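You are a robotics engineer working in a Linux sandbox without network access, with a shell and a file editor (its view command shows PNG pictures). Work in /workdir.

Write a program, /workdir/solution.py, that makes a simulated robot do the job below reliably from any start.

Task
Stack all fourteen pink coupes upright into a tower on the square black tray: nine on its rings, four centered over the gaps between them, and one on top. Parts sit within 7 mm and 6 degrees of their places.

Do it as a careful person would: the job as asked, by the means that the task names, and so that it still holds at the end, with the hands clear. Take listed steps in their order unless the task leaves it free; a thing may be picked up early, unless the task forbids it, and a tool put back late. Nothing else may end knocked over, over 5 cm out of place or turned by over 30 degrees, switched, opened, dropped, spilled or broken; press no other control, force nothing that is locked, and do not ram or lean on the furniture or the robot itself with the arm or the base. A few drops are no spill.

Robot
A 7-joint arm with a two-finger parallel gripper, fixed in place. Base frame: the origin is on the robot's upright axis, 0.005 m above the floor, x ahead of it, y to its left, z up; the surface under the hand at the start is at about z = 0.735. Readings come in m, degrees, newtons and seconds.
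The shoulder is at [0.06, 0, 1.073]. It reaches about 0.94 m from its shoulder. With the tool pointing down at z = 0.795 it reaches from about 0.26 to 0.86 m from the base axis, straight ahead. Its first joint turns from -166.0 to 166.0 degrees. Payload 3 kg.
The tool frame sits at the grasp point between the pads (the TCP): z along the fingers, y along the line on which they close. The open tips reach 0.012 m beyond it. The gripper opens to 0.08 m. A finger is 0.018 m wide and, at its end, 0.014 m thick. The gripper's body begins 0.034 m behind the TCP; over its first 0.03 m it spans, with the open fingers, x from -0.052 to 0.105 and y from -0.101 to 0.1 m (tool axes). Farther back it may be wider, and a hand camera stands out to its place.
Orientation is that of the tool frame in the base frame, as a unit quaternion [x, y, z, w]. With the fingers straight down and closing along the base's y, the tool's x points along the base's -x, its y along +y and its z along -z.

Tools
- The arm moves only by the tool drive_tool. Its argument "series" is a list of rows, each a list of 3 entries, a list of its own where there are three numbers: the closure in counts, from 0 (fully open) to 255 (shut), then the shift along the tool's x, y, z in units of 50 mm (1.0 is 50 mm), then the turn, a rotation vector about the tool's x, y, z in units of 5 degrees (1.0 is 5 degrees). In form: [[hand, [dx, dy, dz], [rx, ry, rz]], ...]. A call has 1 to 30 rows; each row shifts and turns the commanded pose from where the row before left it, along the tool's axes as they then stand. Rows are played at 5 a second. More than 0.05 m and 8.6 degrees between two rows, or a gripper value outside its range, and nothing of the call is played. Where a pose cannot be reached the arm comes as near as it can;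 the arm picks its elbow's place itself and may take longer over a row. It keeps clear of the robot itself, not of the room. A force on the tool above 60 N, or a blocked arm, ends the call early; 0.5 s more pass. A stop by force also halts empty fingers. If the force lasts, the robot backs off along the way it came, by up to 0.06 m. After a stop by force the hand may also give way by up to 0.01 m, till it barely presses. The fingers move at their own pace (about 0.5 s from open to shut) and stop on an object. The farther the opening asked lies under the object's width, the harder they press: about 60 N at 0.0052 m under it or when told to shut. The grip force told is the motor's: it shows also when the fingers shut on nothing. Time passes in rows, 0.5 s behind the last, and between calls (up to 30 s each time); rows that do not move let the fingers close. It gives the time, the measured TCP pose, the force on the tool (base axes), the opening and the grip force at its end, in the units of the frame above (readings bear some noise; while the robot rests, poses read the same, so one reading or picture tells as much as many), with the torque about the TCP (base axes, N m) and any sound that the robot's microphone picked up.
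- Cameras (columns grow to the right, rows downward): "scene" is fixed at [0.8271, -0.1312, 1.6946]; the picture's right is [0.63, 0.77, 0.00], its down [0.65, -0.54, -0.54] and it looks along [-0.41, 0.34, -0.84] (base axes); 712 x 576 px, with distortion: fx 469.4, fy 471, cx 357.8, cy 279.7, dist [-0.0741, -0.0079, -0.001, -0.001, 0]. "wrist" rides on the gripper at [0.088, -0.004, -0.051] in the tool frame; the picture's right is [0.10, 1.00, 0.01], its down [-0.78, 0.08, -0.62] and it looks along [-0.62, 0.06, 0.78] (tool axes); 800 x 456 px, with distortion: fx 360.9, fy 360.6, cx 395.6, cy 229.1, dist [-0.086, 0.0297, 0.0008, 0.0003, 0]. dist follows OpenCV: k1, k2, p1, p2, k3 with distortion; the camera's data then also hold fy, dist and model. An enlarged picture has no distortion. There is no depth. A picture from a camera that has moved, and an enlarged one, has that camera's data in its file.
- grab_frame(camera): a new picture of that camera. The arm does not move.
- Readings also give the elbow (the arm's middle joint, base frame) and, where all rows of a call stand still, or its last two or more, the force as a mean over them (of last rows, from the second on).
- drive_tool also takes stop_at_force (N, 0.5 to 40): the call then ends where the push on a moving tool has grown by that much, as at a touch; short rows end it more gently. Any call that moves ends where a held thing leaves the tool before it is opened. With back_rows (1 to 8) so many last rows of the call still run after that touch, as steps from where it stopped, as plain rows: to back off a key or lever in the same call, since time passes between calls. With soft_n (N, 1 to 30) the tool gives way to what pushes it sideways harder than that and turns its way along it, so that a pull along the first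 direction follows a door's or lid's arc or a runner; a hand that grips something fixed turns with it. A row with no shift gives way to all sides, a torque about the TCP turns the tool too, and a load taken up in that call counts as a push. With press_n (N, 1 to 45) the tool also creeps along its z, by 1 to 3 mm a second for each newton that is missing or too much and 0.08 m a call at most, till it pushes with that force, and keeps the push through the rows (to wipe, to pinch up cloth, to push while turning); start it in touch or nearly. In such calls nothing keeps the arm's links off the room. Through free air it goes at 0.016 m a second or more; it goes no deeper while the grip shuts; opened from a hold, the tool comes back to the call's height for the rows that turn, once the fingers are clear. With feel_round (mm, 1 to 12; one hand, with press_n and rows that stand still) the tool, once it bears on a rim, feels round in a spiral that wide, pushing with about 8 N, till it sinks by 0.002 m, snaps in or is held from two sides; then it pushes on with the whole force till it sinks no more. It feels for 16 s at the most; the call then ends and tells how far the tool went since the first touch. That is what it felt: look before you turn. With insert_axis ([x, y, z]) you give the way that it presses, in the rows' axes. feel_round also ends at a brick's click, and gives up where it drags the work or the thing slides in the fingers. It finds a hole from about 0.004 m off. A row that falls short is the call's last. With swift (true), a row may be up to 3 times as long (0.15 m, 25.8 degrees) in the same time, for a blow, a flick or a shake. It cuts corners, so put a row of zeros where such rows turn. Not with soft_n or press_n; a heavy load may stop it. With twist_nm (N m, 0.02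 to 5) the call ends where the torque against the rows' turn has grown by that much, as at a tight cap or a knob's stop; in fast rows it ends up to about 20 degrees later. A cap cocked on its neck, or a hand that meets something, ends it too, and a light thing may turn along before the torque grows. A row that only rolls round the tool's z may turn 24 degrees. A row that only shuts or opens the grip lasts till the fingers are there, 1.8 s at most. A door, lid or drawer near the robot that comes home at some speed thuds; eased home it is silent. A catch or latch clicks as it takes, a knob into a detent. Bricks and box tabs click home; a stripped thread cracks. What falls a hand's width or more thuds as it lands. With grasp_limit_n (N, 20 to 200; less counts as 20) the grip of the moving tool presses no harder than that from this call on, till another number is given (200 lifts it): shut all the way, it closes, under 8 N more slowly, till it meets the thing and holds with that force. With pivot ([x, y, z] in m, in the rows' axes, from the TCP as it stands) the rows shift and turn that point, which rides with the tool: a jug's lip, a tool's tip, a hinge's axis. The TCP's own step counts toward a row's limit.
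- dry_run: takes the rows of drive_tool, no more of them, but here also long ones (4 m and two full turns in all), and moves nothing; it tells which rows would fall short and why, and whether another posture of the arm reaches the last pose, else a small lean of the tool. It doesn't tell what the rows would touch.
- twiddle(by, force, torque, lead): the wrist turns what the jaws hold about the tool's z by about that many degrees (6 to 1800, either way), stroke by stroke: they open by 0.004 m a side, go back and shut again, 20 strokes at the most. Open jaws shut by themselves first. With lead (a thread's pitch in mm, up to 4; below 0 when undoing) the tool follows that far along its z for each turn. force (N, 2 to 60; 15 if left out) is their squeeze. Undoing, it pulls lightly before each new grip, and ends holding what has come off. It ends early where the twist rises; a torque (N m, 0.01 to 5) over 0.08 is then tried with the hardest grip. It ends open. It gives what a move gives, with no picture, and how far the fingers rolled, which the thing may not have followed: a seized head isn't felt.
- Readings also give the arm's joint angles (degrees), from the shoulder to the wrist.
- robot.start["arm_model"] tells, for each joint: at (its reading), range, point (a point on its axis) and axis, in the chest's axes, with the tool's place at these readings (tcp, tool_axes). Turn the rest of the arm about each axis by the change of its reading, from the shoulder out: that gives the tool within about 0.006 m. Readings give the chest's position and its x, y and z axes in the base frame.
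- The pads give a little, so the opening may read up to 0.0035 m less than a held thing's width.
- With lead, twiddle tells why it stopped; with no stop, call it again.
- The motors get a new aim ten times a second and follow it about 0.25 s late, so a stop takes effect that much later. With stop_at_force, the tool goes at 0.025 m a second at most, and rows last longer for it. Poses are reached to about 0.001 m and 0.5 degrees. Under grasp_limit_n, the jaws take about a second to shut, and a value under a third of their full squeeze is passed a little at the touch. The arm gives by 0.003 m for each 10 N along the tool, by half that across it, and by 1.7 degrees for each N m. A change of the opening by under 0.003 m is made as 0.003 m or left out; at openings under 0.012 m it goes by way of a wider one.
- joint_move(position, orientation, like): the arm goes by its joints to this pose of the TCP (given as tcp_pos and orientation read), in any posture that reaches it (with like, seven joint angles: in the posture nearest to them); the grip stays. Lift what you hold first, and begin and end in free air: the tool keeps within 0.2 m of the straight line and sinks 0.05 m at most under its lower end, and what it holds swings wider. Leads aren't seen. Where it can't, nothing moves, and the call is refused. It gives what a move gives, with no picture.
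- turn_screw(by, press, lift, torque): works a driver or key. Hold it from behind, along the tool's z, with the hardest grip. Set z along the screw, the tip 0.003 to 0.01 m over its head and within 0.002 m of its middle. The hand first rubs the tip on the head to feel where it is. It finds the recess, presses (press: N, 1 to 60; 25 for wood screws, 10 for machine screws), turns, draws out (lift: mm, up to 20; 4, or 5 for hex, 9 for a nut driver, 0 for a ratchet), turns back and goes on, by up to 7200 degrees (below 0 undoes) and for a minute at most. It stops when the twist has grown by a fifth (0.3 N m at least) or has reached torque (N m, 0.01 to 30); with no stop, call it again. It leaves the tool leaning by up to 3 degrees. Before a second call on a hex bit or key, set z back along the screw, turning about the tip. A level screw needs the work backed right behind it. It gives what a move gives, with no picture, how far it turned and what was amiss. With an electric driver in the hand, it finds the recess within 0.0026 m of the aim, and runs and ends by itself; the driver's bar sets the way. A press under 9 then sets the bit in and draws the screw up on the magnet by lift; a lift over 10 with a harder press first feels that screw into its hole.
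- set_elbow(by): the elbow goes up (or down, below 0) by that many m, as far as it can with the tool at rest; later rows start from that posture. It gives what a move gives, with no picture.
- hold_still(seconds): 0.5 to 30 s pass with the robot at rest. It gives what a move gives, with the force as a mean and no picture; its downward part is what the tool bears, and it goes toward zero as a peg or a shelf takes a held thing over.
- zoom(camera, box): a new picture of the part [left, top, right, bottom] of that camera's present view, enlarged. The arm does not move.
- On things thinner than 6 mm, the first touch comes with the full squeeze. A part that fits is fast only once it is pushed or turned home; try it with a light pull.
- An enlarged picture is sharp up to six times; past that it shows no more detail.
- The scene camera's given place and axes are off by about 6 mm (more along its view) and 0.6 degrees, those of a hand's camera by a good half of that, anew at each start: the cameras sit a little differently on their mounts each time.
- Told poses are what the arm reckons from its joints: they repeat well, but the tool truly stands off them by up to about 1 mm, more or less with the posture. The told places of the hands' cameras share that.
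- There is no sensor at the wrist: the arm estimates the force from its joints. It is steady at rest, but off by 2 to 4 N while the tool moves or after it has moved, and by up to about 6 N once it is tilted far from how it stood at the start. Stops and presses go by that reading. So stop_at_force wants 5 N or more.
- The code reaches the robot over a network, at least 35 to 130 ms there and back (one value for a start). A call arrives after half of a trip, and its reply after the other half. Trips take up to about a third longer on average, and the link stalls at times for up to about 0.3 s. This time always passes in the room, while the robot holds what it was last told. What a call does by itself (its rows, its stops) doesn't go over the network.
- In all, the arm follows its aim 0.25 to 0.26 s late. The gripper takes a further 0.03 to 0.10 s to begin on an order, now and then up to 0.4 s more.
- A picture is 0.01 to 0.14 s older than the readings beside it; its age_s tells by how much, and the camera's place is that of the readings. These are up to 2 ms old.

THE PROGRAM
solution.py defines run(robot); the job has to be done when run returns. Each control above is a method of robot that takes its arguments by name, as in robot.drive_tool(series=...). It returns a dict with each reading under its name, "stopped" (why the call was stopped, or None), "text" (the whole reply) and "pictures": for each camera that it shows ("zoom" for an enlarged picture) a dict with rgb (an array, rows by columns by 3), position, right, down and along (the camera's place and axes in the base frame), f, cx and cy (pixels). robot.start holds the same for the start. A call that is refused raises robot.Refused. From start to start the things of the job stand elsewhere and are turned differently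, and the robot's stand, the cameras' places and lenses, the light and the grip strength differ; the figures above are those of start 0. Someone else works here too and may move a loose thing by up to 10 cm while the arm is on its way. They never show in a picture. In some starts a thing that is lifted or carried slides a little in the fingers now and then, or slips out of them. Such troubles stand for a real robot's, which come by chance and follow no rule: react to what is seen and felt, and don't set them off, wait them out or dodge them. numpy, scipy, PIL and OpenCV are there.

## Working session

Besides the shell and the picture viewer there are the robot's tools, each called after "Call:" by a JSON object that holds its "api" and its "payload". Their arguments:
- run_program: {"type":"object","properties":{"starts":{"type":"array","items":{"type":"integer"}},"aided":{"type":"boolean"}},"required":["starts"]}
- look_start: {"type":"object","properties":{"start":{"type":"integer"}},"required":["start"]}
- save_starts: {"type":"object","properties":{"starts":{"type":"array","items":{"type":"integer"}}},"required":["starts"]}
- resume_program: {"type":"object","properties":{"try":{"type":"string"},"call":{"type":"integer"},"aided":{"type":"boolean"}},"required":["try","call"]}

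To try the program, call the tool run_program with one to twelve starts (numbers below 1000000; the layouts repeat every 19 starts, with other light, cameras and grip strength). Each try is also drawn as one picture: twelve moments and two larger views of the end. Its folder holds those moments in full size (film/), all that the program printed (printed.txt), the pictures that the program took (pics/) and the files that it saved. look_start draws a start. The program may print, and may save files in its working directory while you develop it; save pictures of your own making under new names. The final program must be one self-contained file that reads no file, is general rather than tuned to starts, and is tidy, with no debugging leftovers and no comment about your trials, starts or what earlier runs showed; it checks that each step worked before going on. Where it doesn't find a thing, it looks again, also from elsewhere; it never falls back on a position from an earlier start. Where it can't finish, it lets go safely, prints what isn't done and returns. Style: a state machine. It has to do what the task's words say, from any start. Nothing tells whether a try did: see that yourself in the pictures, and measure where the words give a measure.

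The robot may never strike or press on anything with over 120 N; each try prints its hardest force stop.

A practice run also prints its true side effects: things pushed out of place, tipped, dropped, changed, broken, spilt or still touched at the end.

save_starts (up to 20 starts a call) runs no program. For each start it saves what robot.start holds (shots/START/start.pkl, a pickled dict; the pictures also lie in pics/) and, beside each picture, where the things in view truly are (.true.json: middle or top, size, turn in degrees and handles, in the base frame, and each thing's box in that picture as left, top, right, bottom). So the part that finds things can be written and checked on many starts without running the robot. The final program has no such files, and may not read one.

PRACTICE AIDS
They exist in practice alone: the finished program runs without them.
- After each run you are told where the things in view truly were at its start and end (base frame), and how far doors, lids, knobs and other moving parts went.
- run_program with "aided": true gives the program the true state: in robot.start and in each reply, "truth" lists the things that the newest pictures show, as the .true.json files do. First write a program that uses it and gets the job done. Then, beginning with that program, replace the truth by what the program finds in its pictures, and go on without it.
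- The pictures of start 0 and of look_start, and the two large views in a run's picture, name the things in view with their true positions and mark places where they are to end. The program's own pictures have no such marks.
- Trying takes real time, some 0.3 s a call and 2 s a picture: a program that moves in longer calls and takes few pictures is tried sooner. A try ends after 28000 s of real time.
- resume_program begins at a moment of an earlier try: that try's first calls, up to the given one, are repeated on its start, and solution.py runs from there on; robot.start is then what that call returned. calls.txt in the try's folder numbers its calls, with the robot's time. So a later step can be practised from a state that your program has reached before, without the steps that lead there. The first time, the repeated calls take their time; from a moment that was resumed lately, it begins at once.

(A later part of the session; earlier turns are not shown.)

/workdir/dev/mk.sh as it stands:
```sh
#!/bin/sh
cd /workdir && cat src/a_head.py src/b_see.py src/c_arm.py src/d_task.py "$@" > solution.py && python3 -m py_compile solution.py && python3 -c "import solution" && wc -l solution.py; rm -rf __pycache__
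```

```bash
cd /workdir; cat src/c_arm.py; sed -n 1,330p src/d_task.py
```

```text
# --------------------------------------------------------------------- arm

class Arm:
    """Moves, jaws and pictures, in terms of poses in the base frame."""

    def __init__(self, robot):
        self.robot = robot
        self.closure = 0
        self.mount = np.zeros(6)
        self.note(robot.start)
        model = robot.start["arm_model"]
        joints = np.array(model["point"])
        self.shoulder = joints[1] + robot.start["chest position"]
        self.span = np.linalg.norm(joints[3] - joints[1]) + np.linalg.norm(joints[5] - joints[3])
        hand = np.array(model["tcp"]) - joints[5]
        self.hand_length = abs(hand @ model["axis"][6])
        self.hand_offset = np.sqrt(hand @ hand - self.hand_length ** 2)
        camera = robot.start["pictures"]["wrist"]
        self.eye = (camera["position"] - self.position) @ self.axes
        self.gaze = camera["along"] @ self.axes

    def note(self, reply):
        self.reply = reply
        self.position = np.array(reply["tcp_pos"], float)
        self.axes = Rotation.from_quat(reply["orientation"]).as_matrix()
        self.opening = reply["opening"]

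    def direction(self, position):
        return azimuth(position - self.shoulder)

    def twist(self, position, axes):
        return wrap(azimuth(axes[:, 1]) - 90 - self.direction(position), sum(TWIST_RANGE) / 2 - 180)

    def overreach(self, position, axes):
        flange = position - self.hand_length * axes[:, 2] - self.shoulder
        along = flange @ axes[:, 2]
        stretch = np.hypot(along, np.linalg.norm(flange - along * axes[:, 2]) - self.hand_offset)
        return max(stretch - self.span + 0.012, 0)

    def reaches(self, position, axes):
        return not self.overreach(position, axes) and TWIST_RANGE[0] <= self.twist(position, axes) <= TWIST_RANGE[1]

    def within_reach(self, position, axes):
        """The pose, drawn toward the shoulder if it lies too far out."""
        return position - 1.2 * self.overreach(position, axes) * bearing(self.direction(position)), axes

    @staticmethod
    def fingers(opening):
        """Points on each of the two fingers, in the tool frame."""
        tip = lattice(np.linspace(-0.009, 0.009, 5), np.linspace(0, 0.015, 5), [FINGER_REACH, -0.008])
        root = lattice(np.linspace(-0.0105, 0.0105, 3), np.linspace(0, 0.027, 4), [-0.014, -0.026])
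        one = np.vstack([tip, root]) + [0, opening / 2, 0]
        return [one, one * [1, -1, 1]]

    @cached_property
    def body(self):
        """Points on the gripper's body, its camera and the wrist, in the tool frame."""
        x, y, z = self.eye
        return np.vstack([lattice(np.linspace(-0.032, 0.032, 5), np.linspace(-0.104, 0.104, 15), [-0.036, -0.1]),
                          lattice([-0.052], [-0.025, 0, 0.025], [-0.034, -0.1]),
                          lattice(np.linspace(0.04, x + 0.022, 6), y + np.linspace(-0.026, 0.026, 4),
                                  [z + 0.017, -0.09]),
                          circle(-0.105 * UP, 0.085, 24), circle(-0.155 * UP, 0.125, 30), circle(-0.21 * UP, 0.15, 30)])

    def path(self, start, end, step, turn=8):
        """Poses along the straight way between two, the hand turning within its range of twist."""
        yaws = [self.twist(*pose) + self.direction(pose[0]) for pose in (start, end)]
        leans = [Rotation.from_matrix(attitude(yaw).T @ pose[1]).as_rotvec(degrees=True)
                 for yaw, pose in zip(yaws, (start, end))]
        angle = abs(yaws[1] - yaws[0]) + np.linalg.norm(leans[1] - leans[0])
        count = int(max(np.linalg.norm(end[0] - start[0]) / step, angle / turn)) + 1
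        for share in np.arange(1, count + 1) / count:
            position, yaw, lean = (a + share * (b - a) for a, b in ((start[0], end[0]), yaws, leans))
            yield position, attitude(yaw) @ Rotation.from_rotvec(lean, degrees=True).as_matrix()

    def rows(self, legs, turn=8):
        """Rows along straight legs, each given as its end position, end axes and longest step."""
        poses = [(self.position, self.axes)]
        for *end, step in legs:
            poses += list(self.path(poses[-1], end, step, turn))
        return [[self.closure, ((after - position) @ axes / 0.05).tolist(),
                 (Rotation.from_matrix(axes.T @ turned).as_rotvec(degrees=True) / 5).tolist()]
                for (position, axes), (after, turned) in zip(poses, poses[1:])]

    def can_follow(self, *poses):
        """Whether the joints allow the way through these poses."""
        rows = self.rows([(*pose, 0.2) for pose in poses], turn=25)
        return "every row is in reach" in self.robot.dry_run(series=rows)["text"]

    def still(self, count):
        return [[self.closure, [0, 0, 0], [0, 0, 0]]] * count

    def move(self, *legs, **options):
        """Follow the legs and come to rest; tells whether the tool got there unstopped."""
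        rows = self.rows(legs) + self.still(1)
        for first in range(0, len(rows), 30):
            self.note(self.robot.drive_tool(series=rows[first:first + 30], **options))
            if self.reply["stopped"] or "out of reach" in self.reply["text"]:
                break
        return not self.reply["stopped"] and np.linalg.norm(self.position - legs[-1][0]) < 0.006

    def rise(self, by, step=0.025, **options):
        return self.move((self.position + by * UP, self.axes, step), **options)

    def feel(self, position, axes, step=0.002, expected=-np.inf):
        """Creep toward a pose; tells whether something stopped the tool.

        The force estimate is noisy, so a touch counts only at the expected height or when it repeats."""
        last = np.inf
        for _ in range(5):
            self.move((position, axes, step), stop_at_force=TOUCH_FORCE)
            if "as was asked" not in (self.reply["stopped"] or ""):
                break
            if self.position[2] < expected + 0.002 or self.position[2] > last - 0.0015:
                break
            last, step = self.position[2], min(step, 0.002)
        return bool(self.reply["stopped"])

    def aim_jaws(self, opening):
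        """Set the opening that the following rows ask for."""
        self.closure = int(np.clip(round(255 * (1 - opening / 0.08)), 0, 255))

    def set_jaws(self, opening):
        self.aim_jaws(opening)
        self.note(self.robot.drive_tool(series=self.still(1), grasp_limit_n=GRIP_FORCE))

    def straighten(self, height):
        """Undo the roll that the upper arm gathers over many moves, with the tool at least that high."""
        if abs(self.reply["joint angles"][2]) <= 35:
            return
        if self.position[2] < height:
            self.rise(height - self.position[2])
        angles = self.reply["joint angles"]
        like = [self.direction(self.position), 0, 0, angles[3], 0, angles[5], -self.twist(self.position, self.axes)]
        try:
            self.note(self.robot.joint_move(position=self.reply["tcp_pos"], orientation=self.reply["orientation"],
                                            like=[float(angle) for angle in like]))
        except self.robot.Refused:
            print("The arm cannot change its posture here and keeps it.")

    def viewpoint(self, target, height, twist=0.0, lean=0.0):
        """A tool pose at that height from which the hand camera looks at the target."""
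        axes = attitude(self.direction(target) + twist, lean)
        eye, gaze = axes @ self.eye, axes @ self.gaze
        return self.within_reach(target - gaze * (target[2] - height - eye[2]) / gaze[2] - eye, axes)

    def look(self, load=()):
        """A picture from the hand, which knows what the fingers and their load hide."""
        hand = [solid @ self.axes.T + self.position for solid in self.fingers(self.opening) + list(load)]
        return View(self.robot.grab_frame(camera="wrist")["pictures"]["wrist"], self.mount, hand)

    def overview(self):
        return View(self.robot.grab_frame(camera="scene")["pictures"]["scene"])


# ------------------------------------------------------------------- table

class Table:
    """What is known of the tray, the coupes that are not in the hand, and the things around them."""

    def __init__(self, tray):
        self.tray = tray
        self.floor = tray.centre[2]
        self.width = WIDTH_PER_PITCH * tray.pitch
        self.height = HEIGHT_PER_WIDTH * self.width
        self.coupes = []
        self.stands = []
        self.scenery = np.zeros((0, 4))

    def level(self, tier):
        return self.floor + (tier + 1) * self.height

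    def ideal(self, place):
        return Coupe(at_height(self.tray.spot(*place[:2]), self.level(place[2])), UP, self.width)

    def lying(self, middle, heading, slope=LYING_SLOPE):
        """A coupe on its side around a point, with its mouth facing that way."""
        axis = unit(bearing(heading) + slope * UP)
        return Coupe(at_height(middle + 0.4 * self.height * axis, self.floor + self.width / 2), axis, self.width)

    def rings(self):
        return np.array([self.tray.spot(*ring) for ring in RINGS])

    def others(self, coupe):
        return [other for other in self.coupes if other is not coupe]

    def buried(self, coupe):
        return any(coupe.carries(other) for other in self.coupes)

    def vacant(self, coupe, widths=0.6):
        return all(coupe.distance(other) > widths * self.width for other in self.coupes)

    def intrudes(self, coupe):
        """Whether a coupe is in the tower's way, or the tower would be in the way of taking it."""
        return clearance(self.rings(), coupe.columns()) < self.width / 2 + (0.012 if coupe.upright else 0.08)

    def best_views(self, views, coupe):
        """The three views that show most of a coupe from nearest."""
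        points, solids = np.vstack(coupe.solids()), solids_of(self.others(coupe))
        return sorted(views, key=lambda view: -view.shows(points, solids).mean() ** 2
                      / np.linalg.norm(view.origin - coupe.centre))[:3]

    def measure(self, views, guess):
        """Fit a coupe in any pose; one that is nearly upright at a tier's height is taken to be exactly so."""
        fit = partial(fit_coupe, self.best_views(views, guess), others=self.coupes)
        rim = fit(guess, FREE, whole=False, search=0.006)
        seen = fit(likeliest(fit(start, FREE, search=0.008) for start in (guess, rim)), FREE)
        share = max([seen.share] + [0.7 * other.share for other in (guess, rim) if other.distance(seen) < 0.003])
        level = self.level(round((seen.centre[2] - self.floor) / self.height) - 1)
        if seen.upright and abs(seen.centre[2] - level) < 0.0035:
            seen = fit(Coupe(at_height(seen.centre, level), UP, self.width), LEVEL)
        return replace(seen, share=share)

    def unmoved(self, views, coupe, least):
        """Whether a view that shows that share of a coupe's rim has it where it was, or there is no such view."""
        rim, solids = coupe.loop(RIM_CIRCLE, 36), solids_of(self.others(coupe))
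        fits = [fit_coupe([view], coupe, LEVEL, whole=False) for view in views
                if unit(view.origin - coupe.centre)[2] > 0.5 and view.shows(rim, solids).mean() > least]
        return not fits or any(seen.share > 0.28 and seen.distance(coupe) < 0.003 for seen in fits)

    def contradicted(self, view, point):
        """Whether a view shows that the tray or the coupes near a point are no longer as known."""
        there, due = ring_support([view], self.tray, self.coupes)
        if flat_distance(point, self.tray.centre) < 0.15 and due > 30 and there < 0.45 * due:
            return True
        near = [coupe for coupe in self.coupes if coupe.upright and flat_distance(coupe.centre, point) < 0.12]
        return (not all(self.unmoved([view], coupe, 0.85) for coupe in near)
                or any(seen.share > 0.7 and all(seen.distance(coupe) > 0.008 for coupe in self.coupes)
                       for seen in find_upright(view, at_height(point, self.level(0)), 0.14, self.width)))

    def track_tray(self, views):
        """Find the tray anew if its rings are no longer where they were; tells whether it has moved."""
        views = sorted(views, key=lambda view: flat_distance(view.origin, self.tray.centre))[:3]
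        found = [find_tray(view, self.tray.centre, 0.26, [self.tray.pitch]) for view in views]
        found = [refine_tray(views, tray.facing(self.tray.yaw)) for tray in found if tray]
        support = [ring_support(views, tray)[0] for tray in found]
        if not found or max(support) < 1.25 * ring_support(views, self.tray)[0] + 20:
            return False
        self.tray = found[np.argmax(support)]
        return True

    def take_stock(self, views, count):
        """Bring the list of coupes up to date, given how many there should be; tells whether it changed."""
        known = self.coupes
        self.coupes = [coupe for coupe in known if coupe.upright and coupe.share > 0
                       and self.unmoved(self.best_views(views, coupe), coupe, 0.6)]
        self.add(views, [seen for view, tier in product(views, range(3)) for seen in
                         find_upright(view, view.land(UP[None], self.level(tier))[0], 0.32 - 0.08 * tier, self.width)])
        for old in sorted(known, key=lambda old: -old.centre[2]):
            if self.buried(old) and self.vacant(old):
                self.coupes.append(old)
        if 0 < len(self.coupes) < count:
            self.add(views, find_strays(views, self.coupes, self.space(), self.width))
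        del self.coupes[count:]
        return len(known) != len(self.coupes) or any(self.vacant(old, 0.05) for old in known)

    def add(self, views, guesses):
        """Add the coupes that several views bear out at or near the guesses."""
        fits = []
        for guess in sorted(guesses, key=lambda guess: -guess.share):
            if self.vacant(guess) and all(guess.distance(fit) > 0.004 or fit.share < FOUND for fit in fits):
                fits.append(self.measure(views, guess))
        for seen in sorted(fits, key=lambda seen: -seen.share):
            if seen.share > FOUND and self.vacant(seen):
                self.coupes.append(seen)

    def space(self):
        """A grid of points over the table, as far as a coupe may have strayed."""
        ranges = np.arange(-0.28, 0.32, 0.008), np.arange(-0.72, 0.72, 0.008), np.arange(0, 0.25, 0.008)
        ahead = Rotation.from_euler("Z", azimuth(self.tray.centre), degrees=True)
        return (self.tray.centre + ahead.apply(lattice(*ranges))).reshape(*map(len, ranges), 3)

    def map_surroundings(self, views):
        """Note where a coupe can be stood aside, and the things behind the trays that the hand has to avoid."""
        aside = [coupe for coupe in self.coupes if coupe.upright and not self.intrudes(coupe)]
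        for coupe in aside:
            inward = np.mean([other.centre - coupe.centre for other in aside if coupe.distance(other) < 0.2], axis=0)
            self.stands.append(coupe.shifted(0.12 * inward))
        centres = np.vstack([self.rings()] + [coupe.centre for coupe in self.coupes])
        low, high = centres.min(axis=0) - 0.22, centres.max(axis=0) + 0.22

        def around(cell, heights, nearest):
            points = lattice(np.arange(low[0], high[0], cell), np.arange(low[1], high[1], cell), self.floor + heights)
            distance = flat_distance(points[:, None], centres).min(axis=1)
            beyond = (points - self.tray.centre) @ bearing(azimuth(self.tray.centre)) > -0.05
            return points[beyond & (distance > nearest) & (distance < 0.22)]

        posts = find_posts(views, around(0.003, np.zeros(1), 0.075)) + POST_HEIGHT * UP
        clutter = find_clutter(views, self.coupes, around(0.012, np.array([0.02, 0.045, 0.07]), 0.06)) + 0.015 * UP
        tops = np.vstack([posts, clutter])
        self.scenery = np.column_stack([tops, np.full(len(tops), 0.007)])


# ---------------------------------------------------------------- planning

def pose_for(hold, coupe, axes):
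    """The tool pose, turned least from the given axes, that brings a coupe held like this onto that one."""
    axes = turn_between(axes @ hold.axis, coupe.axis) @ axes
    return coupe.centre - axes @ hold.centre, axes


def slant_of(hold):
    """The angle between the fingers and the axis of the coupe that they hold."""
    return tilt_of(-hold.axis)


def by_foot(hold):
    return np.linalg.norm(hold.foot) < np.linalg.norm(hold.centre)


@dataclass
class Step:
    """One end of a transfer: the coupe's pose there, how it sits in the hand, and the tool's axes."""
    coupe: Coupe
    hold: Coupe
    axes: np.ndarray
    merit: float
    place: tuple = None

    @property
    def pose(self):
        return pose_for(self.hold, self.coupe, self.axes)

    def resembles(self, other):
        return self.coupe is other.coupe and self.hold is other.hold and np.sum(self.axes * other.axes) > 2.8

    def place_points(self, points):
        """From the tool's frame at this step to the base frame."""
        position, axes = self.pose
        return points @ axes.T + position


class Planner:
    """Chooses which coupe goes where, and how the hand has to stand to touch nothing else."""

    def __init__(self, arm, table):
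        self.arm, self.table = arm, table
        self.hand = np.vstack([*arm.fingers(table.width + GRIP_PLAY), arm.body])
        self.settings = Counter()
        self.setbacks = []
        self.reserved = np.zeros((0, 3))

    def seats(self):
        """The places that are filled well enough, each with its coupe."""
        seats = {}
        for place, coupe in product(PLACES, self.table.coupes):
            miss = coupe.centre - self.table.ideal(place).centre
            final = self.table.buried(coupe) or self.settings[place] >= 3
            if (np.linalg.norm(miss[:2]) < (TOLERANCE if final else GOOD_FIT) and abs(miss[2]) < TOLERANCE
                    and coupe.upright and self.supported(place, seats) and not self.in_way(coupe)):
                seats[place] = coupe
        return seats

    @staticmethod
    def supported(place, seats):
        """Whether the tiers under a place are full; a gap in them could not be reached later."""
        return all(other in seats for other in PLACES if other[2] < place[2])

    def in_way(self, coupe):
        """Whether a coupe stands where the hand has to be to take a fallen one."""
        return coupe.upright and clearance(self.reserved, coupe.columns()) < 0.006

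    def crossing(self, position, axes, hold=None):
        """The ends of the lowest clear way from above the hand to above a pose."""
        arm, table = self.arm, self.table
        points = np.vstack([self.hand, *(hold.solids() if hold else ())])
        obstacles = np.vstack([columns_of(table.coupes), table.scenery])
        for height in table.floor + np.arange(TRAVEL_HEIGHT, SURVEY_HEIGHT, 0.015):
            start, end = (arm.within_reach(at_height(spot, max(height, spot[2])), way)
                          for spot, way in ((arm.position, arm.axes), (position, axes)))
            tall = obstacles[obstacles[:, 2] > height - 0.12]
            if all(clearance(points @ way.T + spot, tall) > 0.022 for spot, way in [start, *arm.path(start, end, 0.02)]):
                break
        return start, end

    def steps(self, coupe, hold, play, others):
        """The ways to have the hand at a coupe among others, each rated by the room that it leaves."""
        arm, table = self.arm, self.table
        obstacles, scenery = (columns[flat_distance(columns[:, :3], coupe.centre) < 0.3]
                              for columns in (columns_of(others), table.scenery))
        obstacles = np.vstack([obstacles, [*at_height(coupe.centre, table.floor + GROUND), 1.0]])
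        parts, ahead = (np.vstack(arm.fingers(coupe.width + play)), arm.body), arm.direction(table.tray.centre)
        ways = frame_on(coupe.axis) @ SPINS @ frame_on(hold.axis).T
        for axes in ways[(tilt_of(-ways.T[2]) < MOST_LEAN) & (bearing(ahead) @ ways.T[2] > -0.4)]:
            position, lean = coupe.centre - axes @ hold.centre, tilt_of(-axes[:, 2])
            if not (arm.reaches(position, axes) and arm.reaches(at_height(position, table.level(2.4)), axes)):
                continue
            fingers, body = (part @ axes.T + position for part in parts)
            tips, bulk = clearance(fingers, obstacles), clearance(body, obstacles)
            if tips < 0.0005 or bulk < 0.005:
                continue
            around = clearance(body, scenery)
            if lean > 30 and around < 0.01:
                continue
            failed = sum(1 + 30 * max(np.sum(way * axes) - 2.75, 0) for spot, way in self.setbacks
                         if flat_distance(spot, position) < 0.02)
            awry = abs(wrap(azimuth(axes[:, 1]) - 90 - ahead))
            room = 1000 * min(tips, 0.007) + 200 * min(bulk, 0.02) + 1000 * min(around, 0.012)
            strain = 0.012 * awry + 0.1 * lean + 0.35 * min(slant_of(hold), MOST_LEAN) + 20 * by_foot(hold)
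            yield Step(coupe, hold, axes, room - strain - failed - 10 * flat_distance(position, table.tray.centre))

    def feasible(self, steps):
        """The distinct steps that the arm can carry out, the best first."""
        tried = []
        for step in sorted(steps, key=lambda step: -step.merit):
            if len(tried) > 40 or any(step.resembles(other) for other in tried):
                continue
            tried.append(step)
            if tilt_of(-step.axes[:, 2]) < 10 or self.arm.can_follow(*self.crossing(*step.pose), step.pose):
                yield step

    def picks(self, coupe, slants, others):
        """Ways to take a coupe across its rim, or from behind across its foot, at those slants to its axis."""
        for slant in slants:
            axis = UP @ attitude(0, slant)
            depth = GRIP_DEPTH if abs(slant) < 100 else self.table.height - GRIP_DEPTH
            yield from self.steps(coupe, Coupe(depth * axis, axis, coupe.width, 1.0), GRIP_PLAY, others)

    def seating(self, hold, taken=None):
        """The step that puts a well-held coupe on the first place that is ready for it, or None."""
        if slant_of(hold) > SEATING_SLANT or hold.share < FOUND:
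            return None
        seats, others = self.seats(), self.table.others(taken)
        for place in PLACES:
            if place in seats or not self.supported(place, seats):
                continue
            goal = self.table.ideal(place)
            for neighbour in (seats[other] for other in seats if other[2] == place[2]):
                squeeze = goal.width + 0.0015 - goal.distance(neighbour)
                goal = goal.shifted(np.clip(squeeze, 0, 0.002) * unit(at_level(goal.centre - neighbour.centre)))
            if self.has_room(goal, others, -0.002):
                for step in self.feasible(self.steps(goal, hold, RELEASE_PLAY, others)):
                    return replace(step, place=place)
        return None

    def parking(self, hold, taken=None):
        """The step that stands a held coupe where it can be taken from straight above, or None."""
        table, others = self.table, self.table.others(taken)
        stands = [stand for stand in table.stands
                  if self.arm.reaches(stand.centre * [1.05, 1.05, 1], attitude(azimuth(stand.centre)))]
        if slant_of(hold) > SEATING_SLANT:
            stands += [table.ideal((*ring, 0)) for ring in RINGS]
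        return next(self.feasible(step for stand in stands if self.has_room(stand, others, 0.005)
                                  for step in self.steps(stand, hold, GRIP_PLAY, others)), None)

    def handicap(self, coupe, others):
        """What keeps a fallen coupe from being stood up: 0 nothing, 1 other coupes, 2 how it lies, 3 the tower."""
        if any(self.picks(coupe, [RIGHTING_SLANT], others)):
            return 0
        if self.table.intrudes(coupe):
            return 3
        return 1 if any(self.picks(coupe, [RIGHTING_SLANT], [])) else 2

    def beds(self, taken=None):
        """Where and which way a coupe could lie with less handicap than it has, grouped from the best on."""
        table, others = self.table, self.table.others(taken)
        groups = [[], [], [], []]
        for middle in [stand.centre for stand in table.stands] + [table.tray.centre]:
            for heading in azimuth(middle) + np.arange(90, 271, 30):
                bed = table.lying(middle, heading)
                if self.has_room(bed, others, 0.01):
                    groups[self.handicap(bed, others)].append((middle, heading))
        return groups[:self.handicap(taken, others)] if taken else groups

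    def laying(self, hold, beds, taken=None):
        """The step that lays a held coupe on the best of the beds, or None."""
        table, others = self.table, self.table.others(taken)
        for group in beds:
            goals = [table.lying(*bed, -0.36) if by_foot(hold) else table.lying(*bed) for bed in group]
            for step in self.feasible(step for goal in goals for step in self.steps(goal, hold, GRIP_PLAY, others)):
                return step
        return None

    def has_room(self, goal, others, gap):
        bowl, stem, foot = goal.solids(24)
        points = np.vstack([bowl, stem, foot + TOLERANCE * UP])
        return clearance(points, columns_of(others)) > gap and not self.in_way(goal)

    def rescue(self, coupe):
        """The best slanted pick after which a coupe can be stood up, or else be laid in a better place, or None."""
        picks = []
        for step in self.feasible(self.picks(coupe, SLANTS, self.table.others(coupe))):
            if self.seating(step.hold, coupe) or self.parking(step.hold, coupe):
```

```bash
cd /workdir; sed -n 330,660p src/d_task.py; cat dev/trace.py dev/inj.py dev/short.py
```

```text
            if self.seating(step.hold, coupe) or self.parking(step.hold, coupe):
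                return step
            picks.append(step)
        beds = self.beds(coupe) if picks and not coupe.upright else []
        return next((step for step in picks if self.laying(step.hold, beds, coupe)), None)

    def reserve(self):
        """Keep free the least crowded room from which a coupe that has fallen by the tower can be taken."""
        table = self.table
        fallen = [coupe for coupe in table.coupes if not coupe.upright]
        picks = [step for coupe in fallen if table.intrudes(coupe)
                 for step in self.picks(coupe, SLANTS, [other for other in fallen if other is not coupe])]
        for step in picks:
            self.reserved = step.place_points(self.hand)
            step.merit -= 30 * sum(1 + 2 * table.buried(coupe) for coupe in table.coupes if self.in_way(coupe))
        step = next(self.feasible(picks), None)
        self.reserved = step.place_points(self.hand) if step else np.zeros((0, 3))

    def next_pick(self):
        """The best coupe to move next; those in the way come first, and a straight grip before a slanted one."""
        table = self.table
        self.reserve()
        seated = self.seats().values()
        loose = [coupe for coupe in table.coupes if coupe not in seated and not table.buried(coupe)]
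        urgent = [coupe for coupe in loose if table.intrudes(coupe) or self.in_way(coupe)]
        for coupes in (urgent, [coupe for coupe in loose if coupe not in urgent]):
            straight = [step for coupe in coupes for step in self.picks(coupe, [0], table.others(coupe))]
            for step in self.feasible(straight):
                if self.seating(step.hold, step.coupe) or coupes is urgent and self.parking(step.hold, step.coupe):
                    return step
            awkward = [coupe for coupe in coupes if all(step.coupe is not coupe for step in straight)]
            for step in filter(None, map(self.rescue, awkward)):
                return step
        return None


# ----------------------------------------------------------- state machine

class State(Enum):
    FIND_TRAY = auto()
    CALIBRATE = auto()
    SURVEY = auto()
    CHOOSE = auto()
    APPROACH = auto()
    GRASP = auto()
    CARRY = auto()
    SET_DOWN = auto()
    RELEASE = auto()
    RECOVER = auto()
    FINISH = auto()
    DONE = auto()


VISIT_LIMITS = {State.FIND_TRAY: 6, State.SURVEY: 30, State.CHOOSE: 60, State.CARRY: 50}


class TowerBuilder:
    """Each state is the method of its name, and returns the state that follows."""

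    def __init__(self, robot):
        self.arm = Arm(robot)
        self.visits = Counter()
        self.previous = self.sighting = self.table = self.planner = self.step = self.hold = None
        self.confirmed = False

    def run(self):
        state = State.FIND_TRAY
        while state is not State.DONE:
            self.visits[state] += 1
            if self.visits[state] > VISIT_LIMITS.get(state, np.inf):
                state = State.FINISH
            try:
                following = getattr(self, state.name.lower())()
            except self.arm.robot.Refused as refusal:
                print(f"A call was refused in state {state.name}: {refusal}")
                following = State.DONE if state is State.FINISH else State.FINISH
            self.previous, state = state, following

    def look(self):
        return self.arm.look(self.hold.solids() if self.hold else ())

    def travel(self, position, axes, descend=True):
        """Go up, across above everything, and down to a pose."""
        start, end = self.planner.crossing(position, axes, self.hold)
        legs = [(*start, 0.025), (*end, 0.04 if self.hold else 0.05)]
        return self.arm.move(*legs, (position, axes, 0.03)) if descend else self.arm.move(*legs)

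    def climb(self):
        """Go straight up to where nothing can be in the way, whatever has changed on the table."""
        arm = self.arm
        arm.move((*arm.within_reach(at_height(arm.position, self.table.floor + SURVEY_HEIGHT), arm.axes), 0.025))

    def gripping(self):
        span = self.table.width * (2 * FOOT[-1][0] if by_foot(self.step.hold) else 1)
        return abs(self.arm.opening - span + 0.001) < 0.004 and self.arm.reply["gripper_force"] > 5

    def disturbed(self, view):
        """Whether things near the hand have moved, unless a survey has just ruled that out."""
        return not self.confirmed and self.table.contradicted(view, self.step.coupe.centre)

    def see_hold(self):
        """Measure how the coupe sits in the fingers; gives the view."""
        view, position, axes = self.arm.look(), self.arm.position, self.arm.axes
        seen = fit_held(view, self.hold, position, axes)
        self.hold = seen.into(position, axes) if seen.share > FOUND else replace(self.hold, share=0.0)
        view.hand += seen.solids()
        return view

    def find_tray(self):
        """Sight the rings with the scene camera, or else with the hand's as it goes round."""
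        arm = self.arm
        middle = at_height(arm.shoulder, SURFACE_GUESS)
        arm.mount = np.zeros(6)
        arm.aim_jaws(0.08)
        arm.rise(max(SURFACE_GUESS + 0.3 - arm.position[2], 0))
        tray = find_tray(arm.overview(), middle, 0.95)
        start = arm.direction(arm.position)
        for turn in (0, 30, 60, -30, -60):
            if tray:
                break
            target = middle + 0.62 * bearing(start + turn)
            arm.move((*arm.viewpoint(target, SURFACE_GUESS + SURVEY_HEIGHT), 0.05))
            tray = find_tray(arm.look(), target, 0.4) or find_tray(arm.overview(), middle, 0.95)
        if not tray:
            return State.FINISH
        self.sighting = tray.facing(arm.direction(tray.centre))
        return State.CALIBRATE

    def calibrate(self):
        """Measure the tray and the camera's mount from views all round the rings and one light touch."""
        arm, tray = self.arm, self.sighting
        views, sightings = [], []
        for height, twist, lean in ((0.33, 0, -10), (0.25, -80, 0), (0.25, 0, -25), (0.25, 90, 15),
                                    (0.12, 60, 0), (0.12, -60, 0)):
            position, axes = arm.viewpoint(tray.centre, tray.centre[2] + height, twist, lean)
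            if height > TRAVEL_HEIGHT:
                arm.move((position, axes, 0.05))
            else:
                arm.straighten(tray.centre[2] + 0.3)
                arm.move((at_height(tray.centre, arm.position[2]), axes, 0.04), (tray.centre + height * UP, axes, 0.03))
            views.append(arm.look())
            seen = find_tray(views[-1], tray.centre, 0.24)
            if not seen:
                return State.FIND_TRAY
            tray = seen.facing(tray.yaw)
            sightings.append(tray)
            if len(views) > 3:
                arm.mount, tray = calibrate(views, sightings)
                if not rings_agree(views, tray):
                    return State.FIND_TRAY
        axes = attitude(arm.direction(tray.centre))
        arm.aim_jaws(0.02)
        arm.move((arm.position, axes, 0.03), (tray.centre + 0.04 * UP, axes, 0.02))
        touched = arm.feel(tray.centre, axes, 0.0015)
        floor = arm.position[2] - FINGER_REACH
        arm.rise(0.05)
        views.append(arm.look())
        if not touched or abs(floor - tray.centre[2]) > 0.006:
            return State.FIND_TRAY
        arm.mount, tray = calibrate(views, [tray] * len(views), floor)
        if not rings_agree(views, tray):
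            return State.FIND_TRAY
        self.table = Table(tray)
        self.planner = Planner(arm, self.table)
        return State.SURVEY

    def survey(self):
        """Look along the table, and also nearer and farther while coupes are missing."""
        arm, table = self.arm, self.table
        ahead = arm.direction(table.tray.centre)
        views, changed, count = [], False, len(PLACES) - bool(self.hold)
        self.climb()
        for beyond in (0.03, -0.08, 0.16):
            side = np.copysign(1, (arm.position - table.tray.centre) @ bearing(ahead + 90))
            for aside in np.linspace(0.45, -0.45, 7) * side:
                target = table.tray.centre + beyond * bearing(ahead) + aside * bearing(ahead + 90)
                arm.move((*arm.viewpoint(at_height(target, table.level(0)), table.floor + SURVEY_HEIGHT,
                                         lean=-20 if beyond < 0 else 0), 0.05))
                arm.straighten(table.floor + SURVEY_HEIGHT - 0.02)
                views.append(self.look())
            changed |= table.track_tray(views)
            changed |= table.take_stock(views, count)
            if len(table.coupes) == count:
                break
        if not table.stands:
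            for side in (side, -side):
                target = table.tray.centre + 0.13 * bearing(ahead) - 0.35 * side * bearing(ahead + 90)
                arm.move((*arm.viewpoint(target, table.floor + SURVEY_HEIGHT, -55 * side), 0.05))
                views.append(self.look())
            table.map_surroundings(views)
        self.confirmed = self.previous is State.RECOVER and not changed
        return State.CARRY if self.hold else State.CHOOSE

    def choose(self):
        self.step = self.planner.next_pick()
        if self.step:
            return State.APPROACH
        return State.FINISH if self.previous is State.SURVEY else State.SURVEY

    def approach(self):
        """Come down over the coupe, and see from two heights that it rests where it was."""
        arm, step = self.arm, self.step
        arm.straighten(self.table.floor + 0.3)
        arm.aim_jaws(self.table.width + GRIP_PLAY)
        position, axes = step.pose
        if not self.travel(position + 0.08 * UP, axes):
            return State.RECOVER
        for above, allowed in ((0.025, 0.006), (None, 0.003)):
            view = self.look()
            seen = fit_coupe([view], step.coupe, LEVEL, others=self.table.others(step.coupe))
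            if seen.share < FOUND or seen.distance(step.coupe) > allowed or self.disturbed(view):
                return State.RECOVER
            step.coupe.centre = seen.centre
            if step.coupe in self.planner.seats().values():
                return State.CHOOSE
            position, axes = step.pose
            if above and arm.feel(position + above * UP, axes, 0.005):
                return State.RECOVER
        return State.GRASP

    def grasp(self):
        arm, step = self.arm, self.step
        if arm.feel(*step.pose, 0.003):
            return State.RECOVER
        arm.set_jaws(0)
        if not self.gripping():
            return State.RECOVER
        self.table.coupes.remove(step.coupe)
        self.hold = step.hold
        return State.CARRY

    def carry(self):
        planner, hold = self.planner, self.hold
        self.step = planner.seating(hold) or planner.parking(hold) or planner.laying(hold, planner.beds())
        if not self.step:
            return State.FINISH
        position, axes = self.step.pose
        arrived = self.travel(position + 0.03 * UP, axes, descend=False)
        return State.SET_DOWN if arrived and self.gripping() else State.RECOVER

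    def set_down(self):
        """Lower the coupe by what the camera shows of it, till it is felt to rest at the right height."""
        arm, step = self.arm, self.step
        for _ in range(5):
            if self.disturbed(self.see_hold() if step.coupe.upright else self.look()):
                break
            slid = self.hold.axis @ step.hold.axis < 0.99 or flat_distance(self.hold.centre, step.hold.centre) > 0.003
            if slid or step.place and self.hold.share < FOUND:
                return State.CARRY
            position, axes = pose_for(self.hold, step.coupe, step.axes)
            above = arm.position[2] - position[2]
            arm.move((position + above * UP, axes, 0.005), stop_at_force=BUMP_FORCE)
            if above > 0.04:
                if arm.feel(position + 0.025 * UP, axes, 0.005) or not self.gripping():
                    break
                continue
            leeway = 0.0035 if step.place else 0.02
            touched = arm.feel(position - (leeway + 0.005) * UP, axes, expected=position[2])
            if not self.gripping():
                break
            if abs(arm.position[2] - position[2]) < leeway if touched else not step.coupe.upright:
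                return State.RELEASE
            arm.rise(0.012)
        else:
            self.hold = replace(self.hold, share=0.0)
        return State.RECOVER

    def release(self):
        """Open, slide the pads off the rim, and see that the coupe has stayed where it was put."""
        arm, table, step = self.arm, self.table, self.step
        position, axes = arm.position, arm.axes
        arm.set_jaws(table.width + RELEASE_PLAY)
        self.hold, self.confirmed = None, False
        self.planner.settings[step.place] += 1
        for wipe in (0.003, 0.005, 0.007):
            arm.move((position - wipe * UP, axes, 0.003), stop_at_force=BUMP_FORCE)
            arm.move((position + 0.02 * UP, axes, 0.006))
            view = self.look()
            stayed = fit_coupe([view], step.coupe, LEVEL, search=0.006, others=table.coupes)
            clinging = fit_coupe([view], step.coupe.shifted(0.02 * UP), SHIFT, search=0.006, others=table.coupes)
            if clinging.share < max(stayed.share, FOUND):
                break
        if not stayed.upright or stayed.share < FOUND or stayed.distance(step.coupe) > GOOD_FIT:
            return State.SURVEY
        table.coupes.append(stayed)
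        tier_full = step.place and len(self.planner.seats()) in (9, 13)
        return State.SURVEY if tier_full else State.CHOOSE

    def recover(self):
        """After a slip, a bump or a miss: free the hand and look at everything again."""
        arm = self.arm
        self.planner.setbacks.append(self.step.pose)
        self.step.coupe.share = 0.0
        if not self.gripping():
            self.hold = None
            arm.set_jaws(self.table.width + RELEASE_PLAY)
        return State.SURVEY

    def finish(self):
        """Leave nothing in the hand, take it clear, and tell what is not done."""
        arm = self.arm
        if not self.table:
            print("Not done: the tray was not found, so no coupe is stacked.")
            return State.DONE
        missing = len(PLACES) - len(self.planner.seats())
        print(f"Not done: {missing} of the tower's places lack an upright coupe." if missing else "The tower stands.")
        if self.hold:
            self.step = self.planner.parking(self.hold) or self.planner.laying(self.hold, self.planner.beds())
            if self.step:
                position, axes = self.step.pose
                self.travel(position + 0.03 * UP, axes)
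            arm.feel(at_height(arm.position, self.table.floor), arm.axes)
            arm.set_jaws(self.table.width + RELEASE_PLAY)
        self.climb()
        arm.move((*arm.viewpoint(self.table.tray.centre, self.table.floor + SURVEY_HEIGHT, lean=5), 0.05))
        return State.DONE


def run(robot):
    TowerBuilder(robot).run()


# ---- development trace (not part of the final program)
import pickle, builtins, time as _time, traceback
_LOG=open('log.txt','w'); _n=[0]
np.set_printoptions(precision=1,suppress=True,linewidth=200)
def _log(*a): builtins.print(*a,file=_LOG,flush=True)
def print(*a): _log(*a); builtins.print(*a)
def _c(c): return 'None' if c is None else '%s t%.0f s%.2f'%(np.round(c.centre*1000,1),tilt_of(c.axis),c.share)
def _pack(c): return None if c is None else (c.centre,c.axis,c.width)
INJECT=0
class _Spy:
    def __init__(s,robot): s.r=robot; s.start=robot.start; s.Refused=robot.Refused; s.b=None; s.rng=np.random.default_rng(int(1e4*sum(robot.start['tcp_pos']))); s.drops=sorted(s.rng.choice(14,INJECT,replace=False)); s.seen=list(robot.start.get('truth') or [])
    def __getattr__(s,name):
        def call(**kw):
            if INJECT and name=='drive_tool' and s.b._state=='carry' and s.b.previous is State.GRASP and s.drops and len(s.b.planner.seats())>=s.drops[0] and s.b.step.place:
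                s.drops.pop(0); rows=kw['series']; k=int(s.rng.integers(5,max(6,min(12,len(rows)-2)))); op=int(255*(1-(s.b.table.width+.012)/.08))
                s.r.drive_tool(series=rows[:k]+[[op,*x[1:]] for x in rows[k:k+3]]); _n[0]+=1; _log('  INJECT row',k,'of',len(rows)); builtins.print('drop at',len(s.b.planner.seats()),'call',_n[0])
                r=s.r.drive_tool(series=[[255,[0,0,0],[0,0,0]]]); r['stopped']='injected'
            else: r=getattr(s.r,name)(**kw)
            _n[0]+=1
            for t in r.get('truth') or []:
                c=np.array(t['centre']); held=s.b.hold is not None and np.linalg.norm(c-(r.get('tcp_pos') or s.b.arm.position))<.055
                if not held and not any(t['name']==o['name'] and np.abs(c-o['centre']).max()<.0025 and abs(t.get('tilt',0)-o.get('tilt',0))<3 for o in s.seen):
                    s.seen.append(t); _log('  TRUE',t['name'],t['centre'],t.get('tilt'))
            if name=='grab_frame':
                b=s.b; cam={k:v for k,v in r['pictures'][kw['camera']].items() if k!='rgb'}; t=b.table
                pickle.dump(dict(cam=cam,camera=kw['camera'],p=b.arm.position,R=b.arm.axes,opening=b.arm.opening,mount=b.arm.mount,truth=r.get('truth'),state=b._state,hold=_pack(b.hold),
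                    target=b.step and _pack(b.step.coupe),tray=t and (t.tray.centre,t.tray.yaw,t.tray.pitch),coupes=t and [_pack(c) for c in t.coupes]),open('v%03d.pkl'%_n[0],'wb'))
                _log('  #%d pic'%_n[0])
            elif name=='dry_run': _log('  #%d dry'%_n[0],r['text'][:200])
            else:
                odd=[l for l in r['text'].split('\n') if 'out of reach' in l or 'sound' in l.lower() or 'heard' in l]
                _log('  #%d %s t%.0f'%(_n[0],name[:5],r['time_s']),np.array(r['tcp_pos'])*1000,'F',r['ft_force'],'op',r['opening'],r['gripper_force'],'q',np.round(r['joint angles']).astype(int),(r['stopped'] or '')[:110],*odd)
            return r
        return call
def _wrap(cls,name,after):
    f=getattr(cls,name)
    def g(self,*a,**k):
        t=_time.process_time(); r=f(self,*a,**k); after(self,r,_time.process_time()-t,*a); return r
    setattr(cls,name,g)
def _state(name):
    f=getattr(TowerBuilder,name)
    def g(self):
        self._state=name; _log(name.upper()); return f(self)
    setattr(TowerBuilder,name,g)
for _s in State:
    if _s is not State.DONE: _state(_s.name.lower())
_wrap(Table,'take_stock',lambda s,r,t,*a:_log('  STOCK',len(s.coupes),'changed',r,'cpu %.1f'%t,'|'.join(_c(c) for c in s.coupes)))
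_wrap(Table,'track_tray',lambda s,r,t,*a:_log('  TRAY moved',r,s.tray.centre*1000,'%.1f %.2f'%(s.tray.yaw,s.tray.pitch*1000)))
_wrap(Table,'contradicted',lambda s,r,t,*a:r and _log('  CONTRADICTED'))
_wrap(Table,'map_surroundings',lambda s,r,t,*a:_log('  POSTS cpu %.1f'%t,len(s.scenery),sorted({(int(p[0]*50)*2,int(p[1]*50)*2) for p in s.scenery if p[2]>s.floor+.15})))
_wrap(TowerBuilder,'see_hold',lambda s,r,t,*a:_log('  HOLD',s.hold.centre*1000,np.degrees(s.hold.axis[:2]),'%.2f'%s.hold.share))
for _m in ('next_pick','seating','parking','laying'):
    _wrap(Planner,_m,lambda s,r,t,*a,m=_m:_log('  '+m,'cpu %.1f'%t,r and (_c(r.coupe),r.place,'slant %.0f twist %.0f lean %.0f'%(slant_of(r.hold),s.arm.twist(*r.pose),tilt_of(-r.axes[:,2])))))
_fit=fit_coupe
def fit_coupe(views,guess,freedom,whole=True,**k):
    r=_fit(views,guess,freedom,whole,**k)
    if whole and _B[0]._state in ('approach','release'): _log('  fit',_c(r),'d',(r.centre-guess.centre)*1000)
    return r
_cal=calibrate
def calibrate(views,s,height=None):
    m,t=_cal(views,s,height); _log('  CAL',m*1000,t.centre*1000,'%.2f %.2f'%(t.yaw,t.pitch*1000),[ring_support([v],t)[0]*100//max(1,ring_support([v],t)[1])+0 for v in views].__repr__().replace('np.int64','')); return m,t
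_B=[None]
def run(robot):
    if 'wrist' not in robot.start['pictures']:
        r=robot.grab_frame(camera='wrist'); robot.start['pictures']=r['pictures']; robot.start['truth']=r.get('truth')
    spy=_Spy(robot); b=spy.b=_B[0]=TowerBuilder(spy)
    try: b.run()
    except Exception: print(traceback.format_exc()[-900:])
    print(' '.join('%s%d'%(k.name[:3],v) for k,v in b.visits.items()))
    if robot.start.get('truth') and b.table:
        T=robot.grab_frame(camera='scene')['truth']+robot.grab_frame(camera='wrist')['truth']
        tr=[t for t in T if t['name']=='square drip tray'][0]; cs=[t for t in T if t['name']=='tasting coupe']
        tray=Tray(np.array(tr['centre']),tr['yaw'],tr['size'][0]*.2773).facing(b.table.tray.yaw); H=tr['size'][0]/3.8*1.296; z0=min(c['centre'][2] for c in cs if c['tilt']<3)
        E=[min((round(1000*float(np.linalg.norm(at_height(tray.spot(i,j),z0+k*H)-c['centre'])),1),c['tilt']) for c in cs) for i,j,k in PLACES]
        _log('ERRS',E); print('WORST',max(e[0] for e in E),max(e[1] for e in E))
INJECT=2
TowerBuilder.choose=lambda self:State.FINISH
```

```bash
cd /workdir; dev/mk.sh dev/trace.py; cat dev/t15.py; cat dev/lib.py; cat dev/pv.py; ls runs/022_start63 runs/022_start63/pics
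```

```text
1486 solution.py
from lib import *
def topview(vs,t,cell=.002):
    a=azimuth(t.tray.centre); u,w=np.meshgrid(np.arange(.42,-.3,-cell),np.arange(.66,-.66,-cell),indexing='ij')
    P=t.tray.centre+u[...,None]*bearing(a)+w[...,None]*bearing(a+90)
    im=np.zeros(P.shape,np.uint8); best=np.full(u.shape,9e9)
    for v in vs:
        px=v.project(P); d=np.where(v.contains(px)&(sample(v.hidden(),px)==0),np.abs(px[...,0]-400),9e9)
        m=d<best; im[m]=sample(v.rgb,px)[m]; best=np.minimum(best,d)
    def px(p): d=p[:3]-t.tray.centre; return int((.66-d@bearing(a+90))/cell),int((.42-d@bearing(a))/cell)
    return im,px
if __name__=='__main__':
  ims=[]
  for run in map(int,sys.argv[1:]):
    vs=[shot(run,n) for n in shots(run,'survey')[:7]]; t=vs[0].table; t.take_stock(vs,14); t.map_surroundings(vs); print(run,len(t.coupes))
    im,px=topview(vs,t)
    for p in sorted(t.scenery,key=lambda p:p[2]):
        h=p[2]-t.floor; cv2.circle(im,px(p),2,(255,0,0) if h>.15 else (255,255,0) if h>.07 else (0,255,0) if h>.05 else (0,0,255),-1)
    for c in t.coupes: cv2.circle(im,px(c.centre),14,(255,0,255),1)
    ims.append(im)
  sheet(ims,2,700)
import glob,pickle,sys,time,os
for f in ('a_head','b_see','c_arm','d_task'): exec(compile(open(f'/workdir/src/{f}.py').read(),f,'exec'))
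np.set_printoptions(precision=2,suppress=True,linewidth=200)
def load(f,mount=np.zeros(6)):
    d=pickle.load(open(f,'rb')); c=d['cam']
    if c['rgb'].ndim<3: c['rgb']=cv2.imdecode(c['rgb'],1)[...,::-1].copy()
    v=View(c,mount); v.rgb=c['rgb']; v.d=d
    v.cs=np.array([[*t['centre'][:2],t['centre'][2]+t['size'][2]/2] for t in d.get('truth') or [] if t['name']=='tasting coupe'])
    return v
RUNS=sorted(glob.glob('/workdir/runs/00[34]_*'))
R8=sorted(glob.glob('/workdir/runs/008_*'))
def draw(im,v,pts,col=(0,255,0),r=0):
    for p in v.project(np.asarray(pts)):
        if abs(p).max()<5000: cv2.circle(im,(int(round(p[0])),int(round(p[1]))),r,col,-1)
def sheet(ims,cols,w,out='/workdir/dev/m.png'):
    ims=[cv2.resize(im,(w,int(im.shape[0]*w/im.shape[1])),interpolation=cv2.INTER_AREA) for im in ims]; rows=[]
    for i in range(0,len(ims),cols):
        a=ims[i:i+cols];h=max(x.shape[0] for x in a)
        a=[np.pad(x,((0,h-x.shape[0]),(0,0),(0,0))) for x in a]
        while len(a)<cols:a.append(a[0]*0)
        rows.append(np.hstack(a))
    cv2.imwrite(out,np.vstack(rows)[...,::-1])
def rd(run): return sorted(glob.glob(f'/workdir/runs/*_start{run}'))[-1] if isinstance(run,int) else run
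def shot(run,n):
    run=rd(run); d=pickle.load(open(f'{run}/v{n:03d}.pkl','rb')); c=d['cam']
    pngs=sorted(glob.glob(run+'/pics/*.png'),key=lambda f:int(os.path.basename(f).split('_')[0])); pngs=pngs[len(pngs)-len(shots(run))-2*('ERRS' in open(run+'/log.txt').read()):]
    c['rgb']=cv2.imread(pngs[shots(run).index(n)])[...,::-1].copy()
    hold=d['hold'] and Coupe(*d['hold'])
    hand=[s@d['R'].T+d['p'] for s in Arm.fingers(d['opening'])+(hold.solids() if hold else [])]
    v=View(c,d['mount'],hand) if d['camera']=='wrist' else View(c); v.rgb=c['rgb']; v.d=d; v.n=n; v.hold=hold; v.target=d['target'] and Coupe(*d['target'])
    if d['tray']:
        v.table=Table(Tray(*d['tray'])); v.table.coupes=[Coupe(*c) for c in d['coupes']]
    return v
def shots(run,*states):
    run=rd(run)
    return [int(os.path.basename(f)[1:-4]) for f in sorted(glob.glob(run+'/v*.pkl'),key=lambda f:(len(f),f)) if not states or pickle.load(open(f,'rb'))['state'] in states]
def fallen_sets():
    out=[]
    for s in (26,31,32):
        r=f'/workdir/runs/008_start{s}'; mount,tc,yaw,pitch=pickle.load(open(r+'/cal.pkl','rb'))
        vs=[load(f,mount) for f in sorted(glob.glob(r+'/f*_after.pkl'))]
        for v in vs: v.hand=[x@v.d['R'].T+v.d['p'] for x in Arm.fingers(.08)]
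        out.append((r,vs,Table(Tray(tc,yaw,pitch))))
    for r,a in (('/workdir/runs/010_start13',247),('/workdir/runs/010_start10',345)):
        vs=[shot(r,n) for n in [n for n in shots(r,'survey') if n>a][:7]]; out.append((r,vs,vs[0].table))
    return out
def truths(vs):
    T={}
    for v in vs:
        for t in v.d['truth']:
            if t['name']=='tasting coupe' and all(np.linalg.norm(np.array(k)-t['centre'])>.01 for k in T): T[tuple(t['centre'])]=t
    return list(T.values())
def crop(im,v,p,half=.075,size=260):
    c=v.project(np.array(p)); s=half*v.scale(np.array(p))
    M=np.array([[2*s/size,0,c[0]-s],[0,2*s/size,c[1]-s]])
    return cv2.warpAffine(im,M,(size,size),flags=cv2.WARP_INVERSE_MAP|cv2.INTER_CUBIC)
import functools
shots=functools.cache(shots)
from lib import *
# pv.py cols width start:n,n,n ...
ims=[]
for a in sys.argv[3:]:
    run,ns=a.split(':'); run=int(run); S=shots(run)
    for n in ns.split(','):
        n=min(k for k in S if k>=int(n)); v=shot(run,n); im=v.rgb.copy(); cv2.putText(im,f'{run}#{n} {v.d["state"]}',(5,25),0,.8,(0,255,0),2); ims.append(im); c=v.hold.out_of(v.d['p'],v.d['R']) if v.hold else v.target
        for s in c.solids(32) if c else (): draw(im,v,v.contour(s,40),(0,0,255),2)
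sheet(ims,int(sys.argv[1]),int(sys.argv[2]))
runs/022_start63:
calls.txt
film
film.png
log.txt
pics
printed.txt
solution.py
v002.pkl
v004.pkl
v006.pkl
v008.pkl
v010.pkl
v012.pkl
v014.pkl
v019.pkl
v022.pkl
v024.pkl
v026.pkl
v028.pkl
v030.pkl
v032.pkl
v034.pkl
v036.pkl
v038.pkl

runs/022_start63/pics:
000_scene.json
000_scene.png
000_wrist.json
000_wrist.png
002_scene.json
002_scene.png
004_wrist.json
004_wrist.png
007_wrist.json
007_wrist.png
009_wrist.json
009_wrist.png
012_wrist.json
012_wrist.png
014_wrist.json
014_wrist.png
017_wrist.json
017_wrist.png
023_wrist.json
023_wrist.png
027_wrist.json
027_wrist.png
029_wrist.json
029_wrist.png
032_wrist.json
032_wrist.png
034_wrist.json
034_wrist.png
036_wrist.json
036_wrist.png
038_wrist.json
038_wrist.png
041_wrist.json
041_wrist.png
044_wrist.json
044_wrist.png
047_wrist.json
047_wrist.png
051_scene.json
051_scene.png
052_wrist.json
052_wrist.png
```

Call:
{"api": "run_program", "payload": {"starts": [62], "aided": true}}

```text
start 62: the program ran to its end; ended at 546 s after 342 calls; force stops 0; side effects: none; picture: runs/023_start62/film.png
truly, at the start (base frame, m): square drip tray middle [0.392, 0.353, 0.753], turned -43.0 degrees; tasting coupe middle [0.11, 0.68, 0.79], turned 68.0 degrees; tasting coupe middle [0.091, 0.603, 0.79], turned -107.0 degrees; tasting coupe middle [0.189, 0.644, 0.79], turned -139.0 degrees; tasting coupe middle [0.149, 0.558, 0.79], turned 10.0 degrees; tasting coupe middle [0.224, 0.574, 0.79], turned -53.0 degrees; tasting coupe middle [0.227, 0.48, 0.79], turned 108.0 degrees; tasting coupe middle [0.315, 0.519, 0.79], turned 150.0 degrees; tasting coupe middle [0.558, 0.236, 0.79], turned -25.0 degrees; tasting coupe middle [0.545, 0.164, 0.79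], turned 176.0 degrees; tasting coupe middle [0.619, 0.183, 0.79], turned -76.0 degrees; tasting coupe middle [0.599, 0.104, 0.79], turned -139.0 degrees; tasting coupe middle [0.699, 0.134, 0.79], turned 129.0 degrees; tasting coupe middle [0.663, 0.07, 0.79], turned -14.0 degrees; tasting coupe middle [0.761, 0.091, 0.79], turned 59.0 degrees; serving tray middle [0.177, 0.578, 0.753], turned -45.0 degrees
truly, at the end (base frame, m): square drip tray middle [0.392, 0.353, 0.753], turned -43.0 degrees; tasting coupe middle [0.348, 0.351, 0.866], turned 67.0 degrees; tasting coupe middle [0.397, 0.264, 0.789], turned -148.0 degrees; tasting coupe middle [0.393, 0.352, 0.944], turned -132.0 degrees; tasting coupe middle [0.388, 0.44, 0.789], turned 95.0 degrees; tasting coupe middle [0.347, 0.305, 0.789], turned -67.0 degrees; tasting coupe middle [0.434, 0.399, 0.789], turned 108.0 degrees; tasting coupe middle [0.391, 0.351, 0.789], turned 150.0 degrees; tasting coupe middle [0.346, 0.393, 0.789], turned -10.0 degrees; tasting coupe middle [0.304, 0.347, 0.789], turned -138.0 degrees; tasting coupe middle [0.439, 0.311, 0.789], turned -125.0 degrees; tasting coupe middle [0.481, 0.356, 0.789], turned -145.0 degrees; tasting coupe middle [0.436, 0.351, 0.866], turned -160.0 degrees; tasting coupe middle [0.391, 0.398, 0.866], turned -14.0 degrees; tasting coupe middle [0.393, 0.306, 0.866], turned 104.0 degrees
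The tower stands.
FIN1 CAL1 SUR5 CHO17 APP15 GRA14 CAR15 SET15 REL14 REC1 FIN1
WORST 3.6 0
```

```bash
cd /workdir/dev; export OMP_NUM_THREADS=1; python3 st.py 62 | head -40; python3 pv.py 2 700 63:36,38 65:36,38
```

```text
== 023_start62
108 CONTRADICTED->RECOVER CONTRADICTED
315 SET_DOWN->CARRY HOLD [ 2.8 -1.3 -7.8] [ 0.6 -0.6] 0.75
323 next_pick cpu 0.0 None
338 next_pick cpu 0.0 None
```

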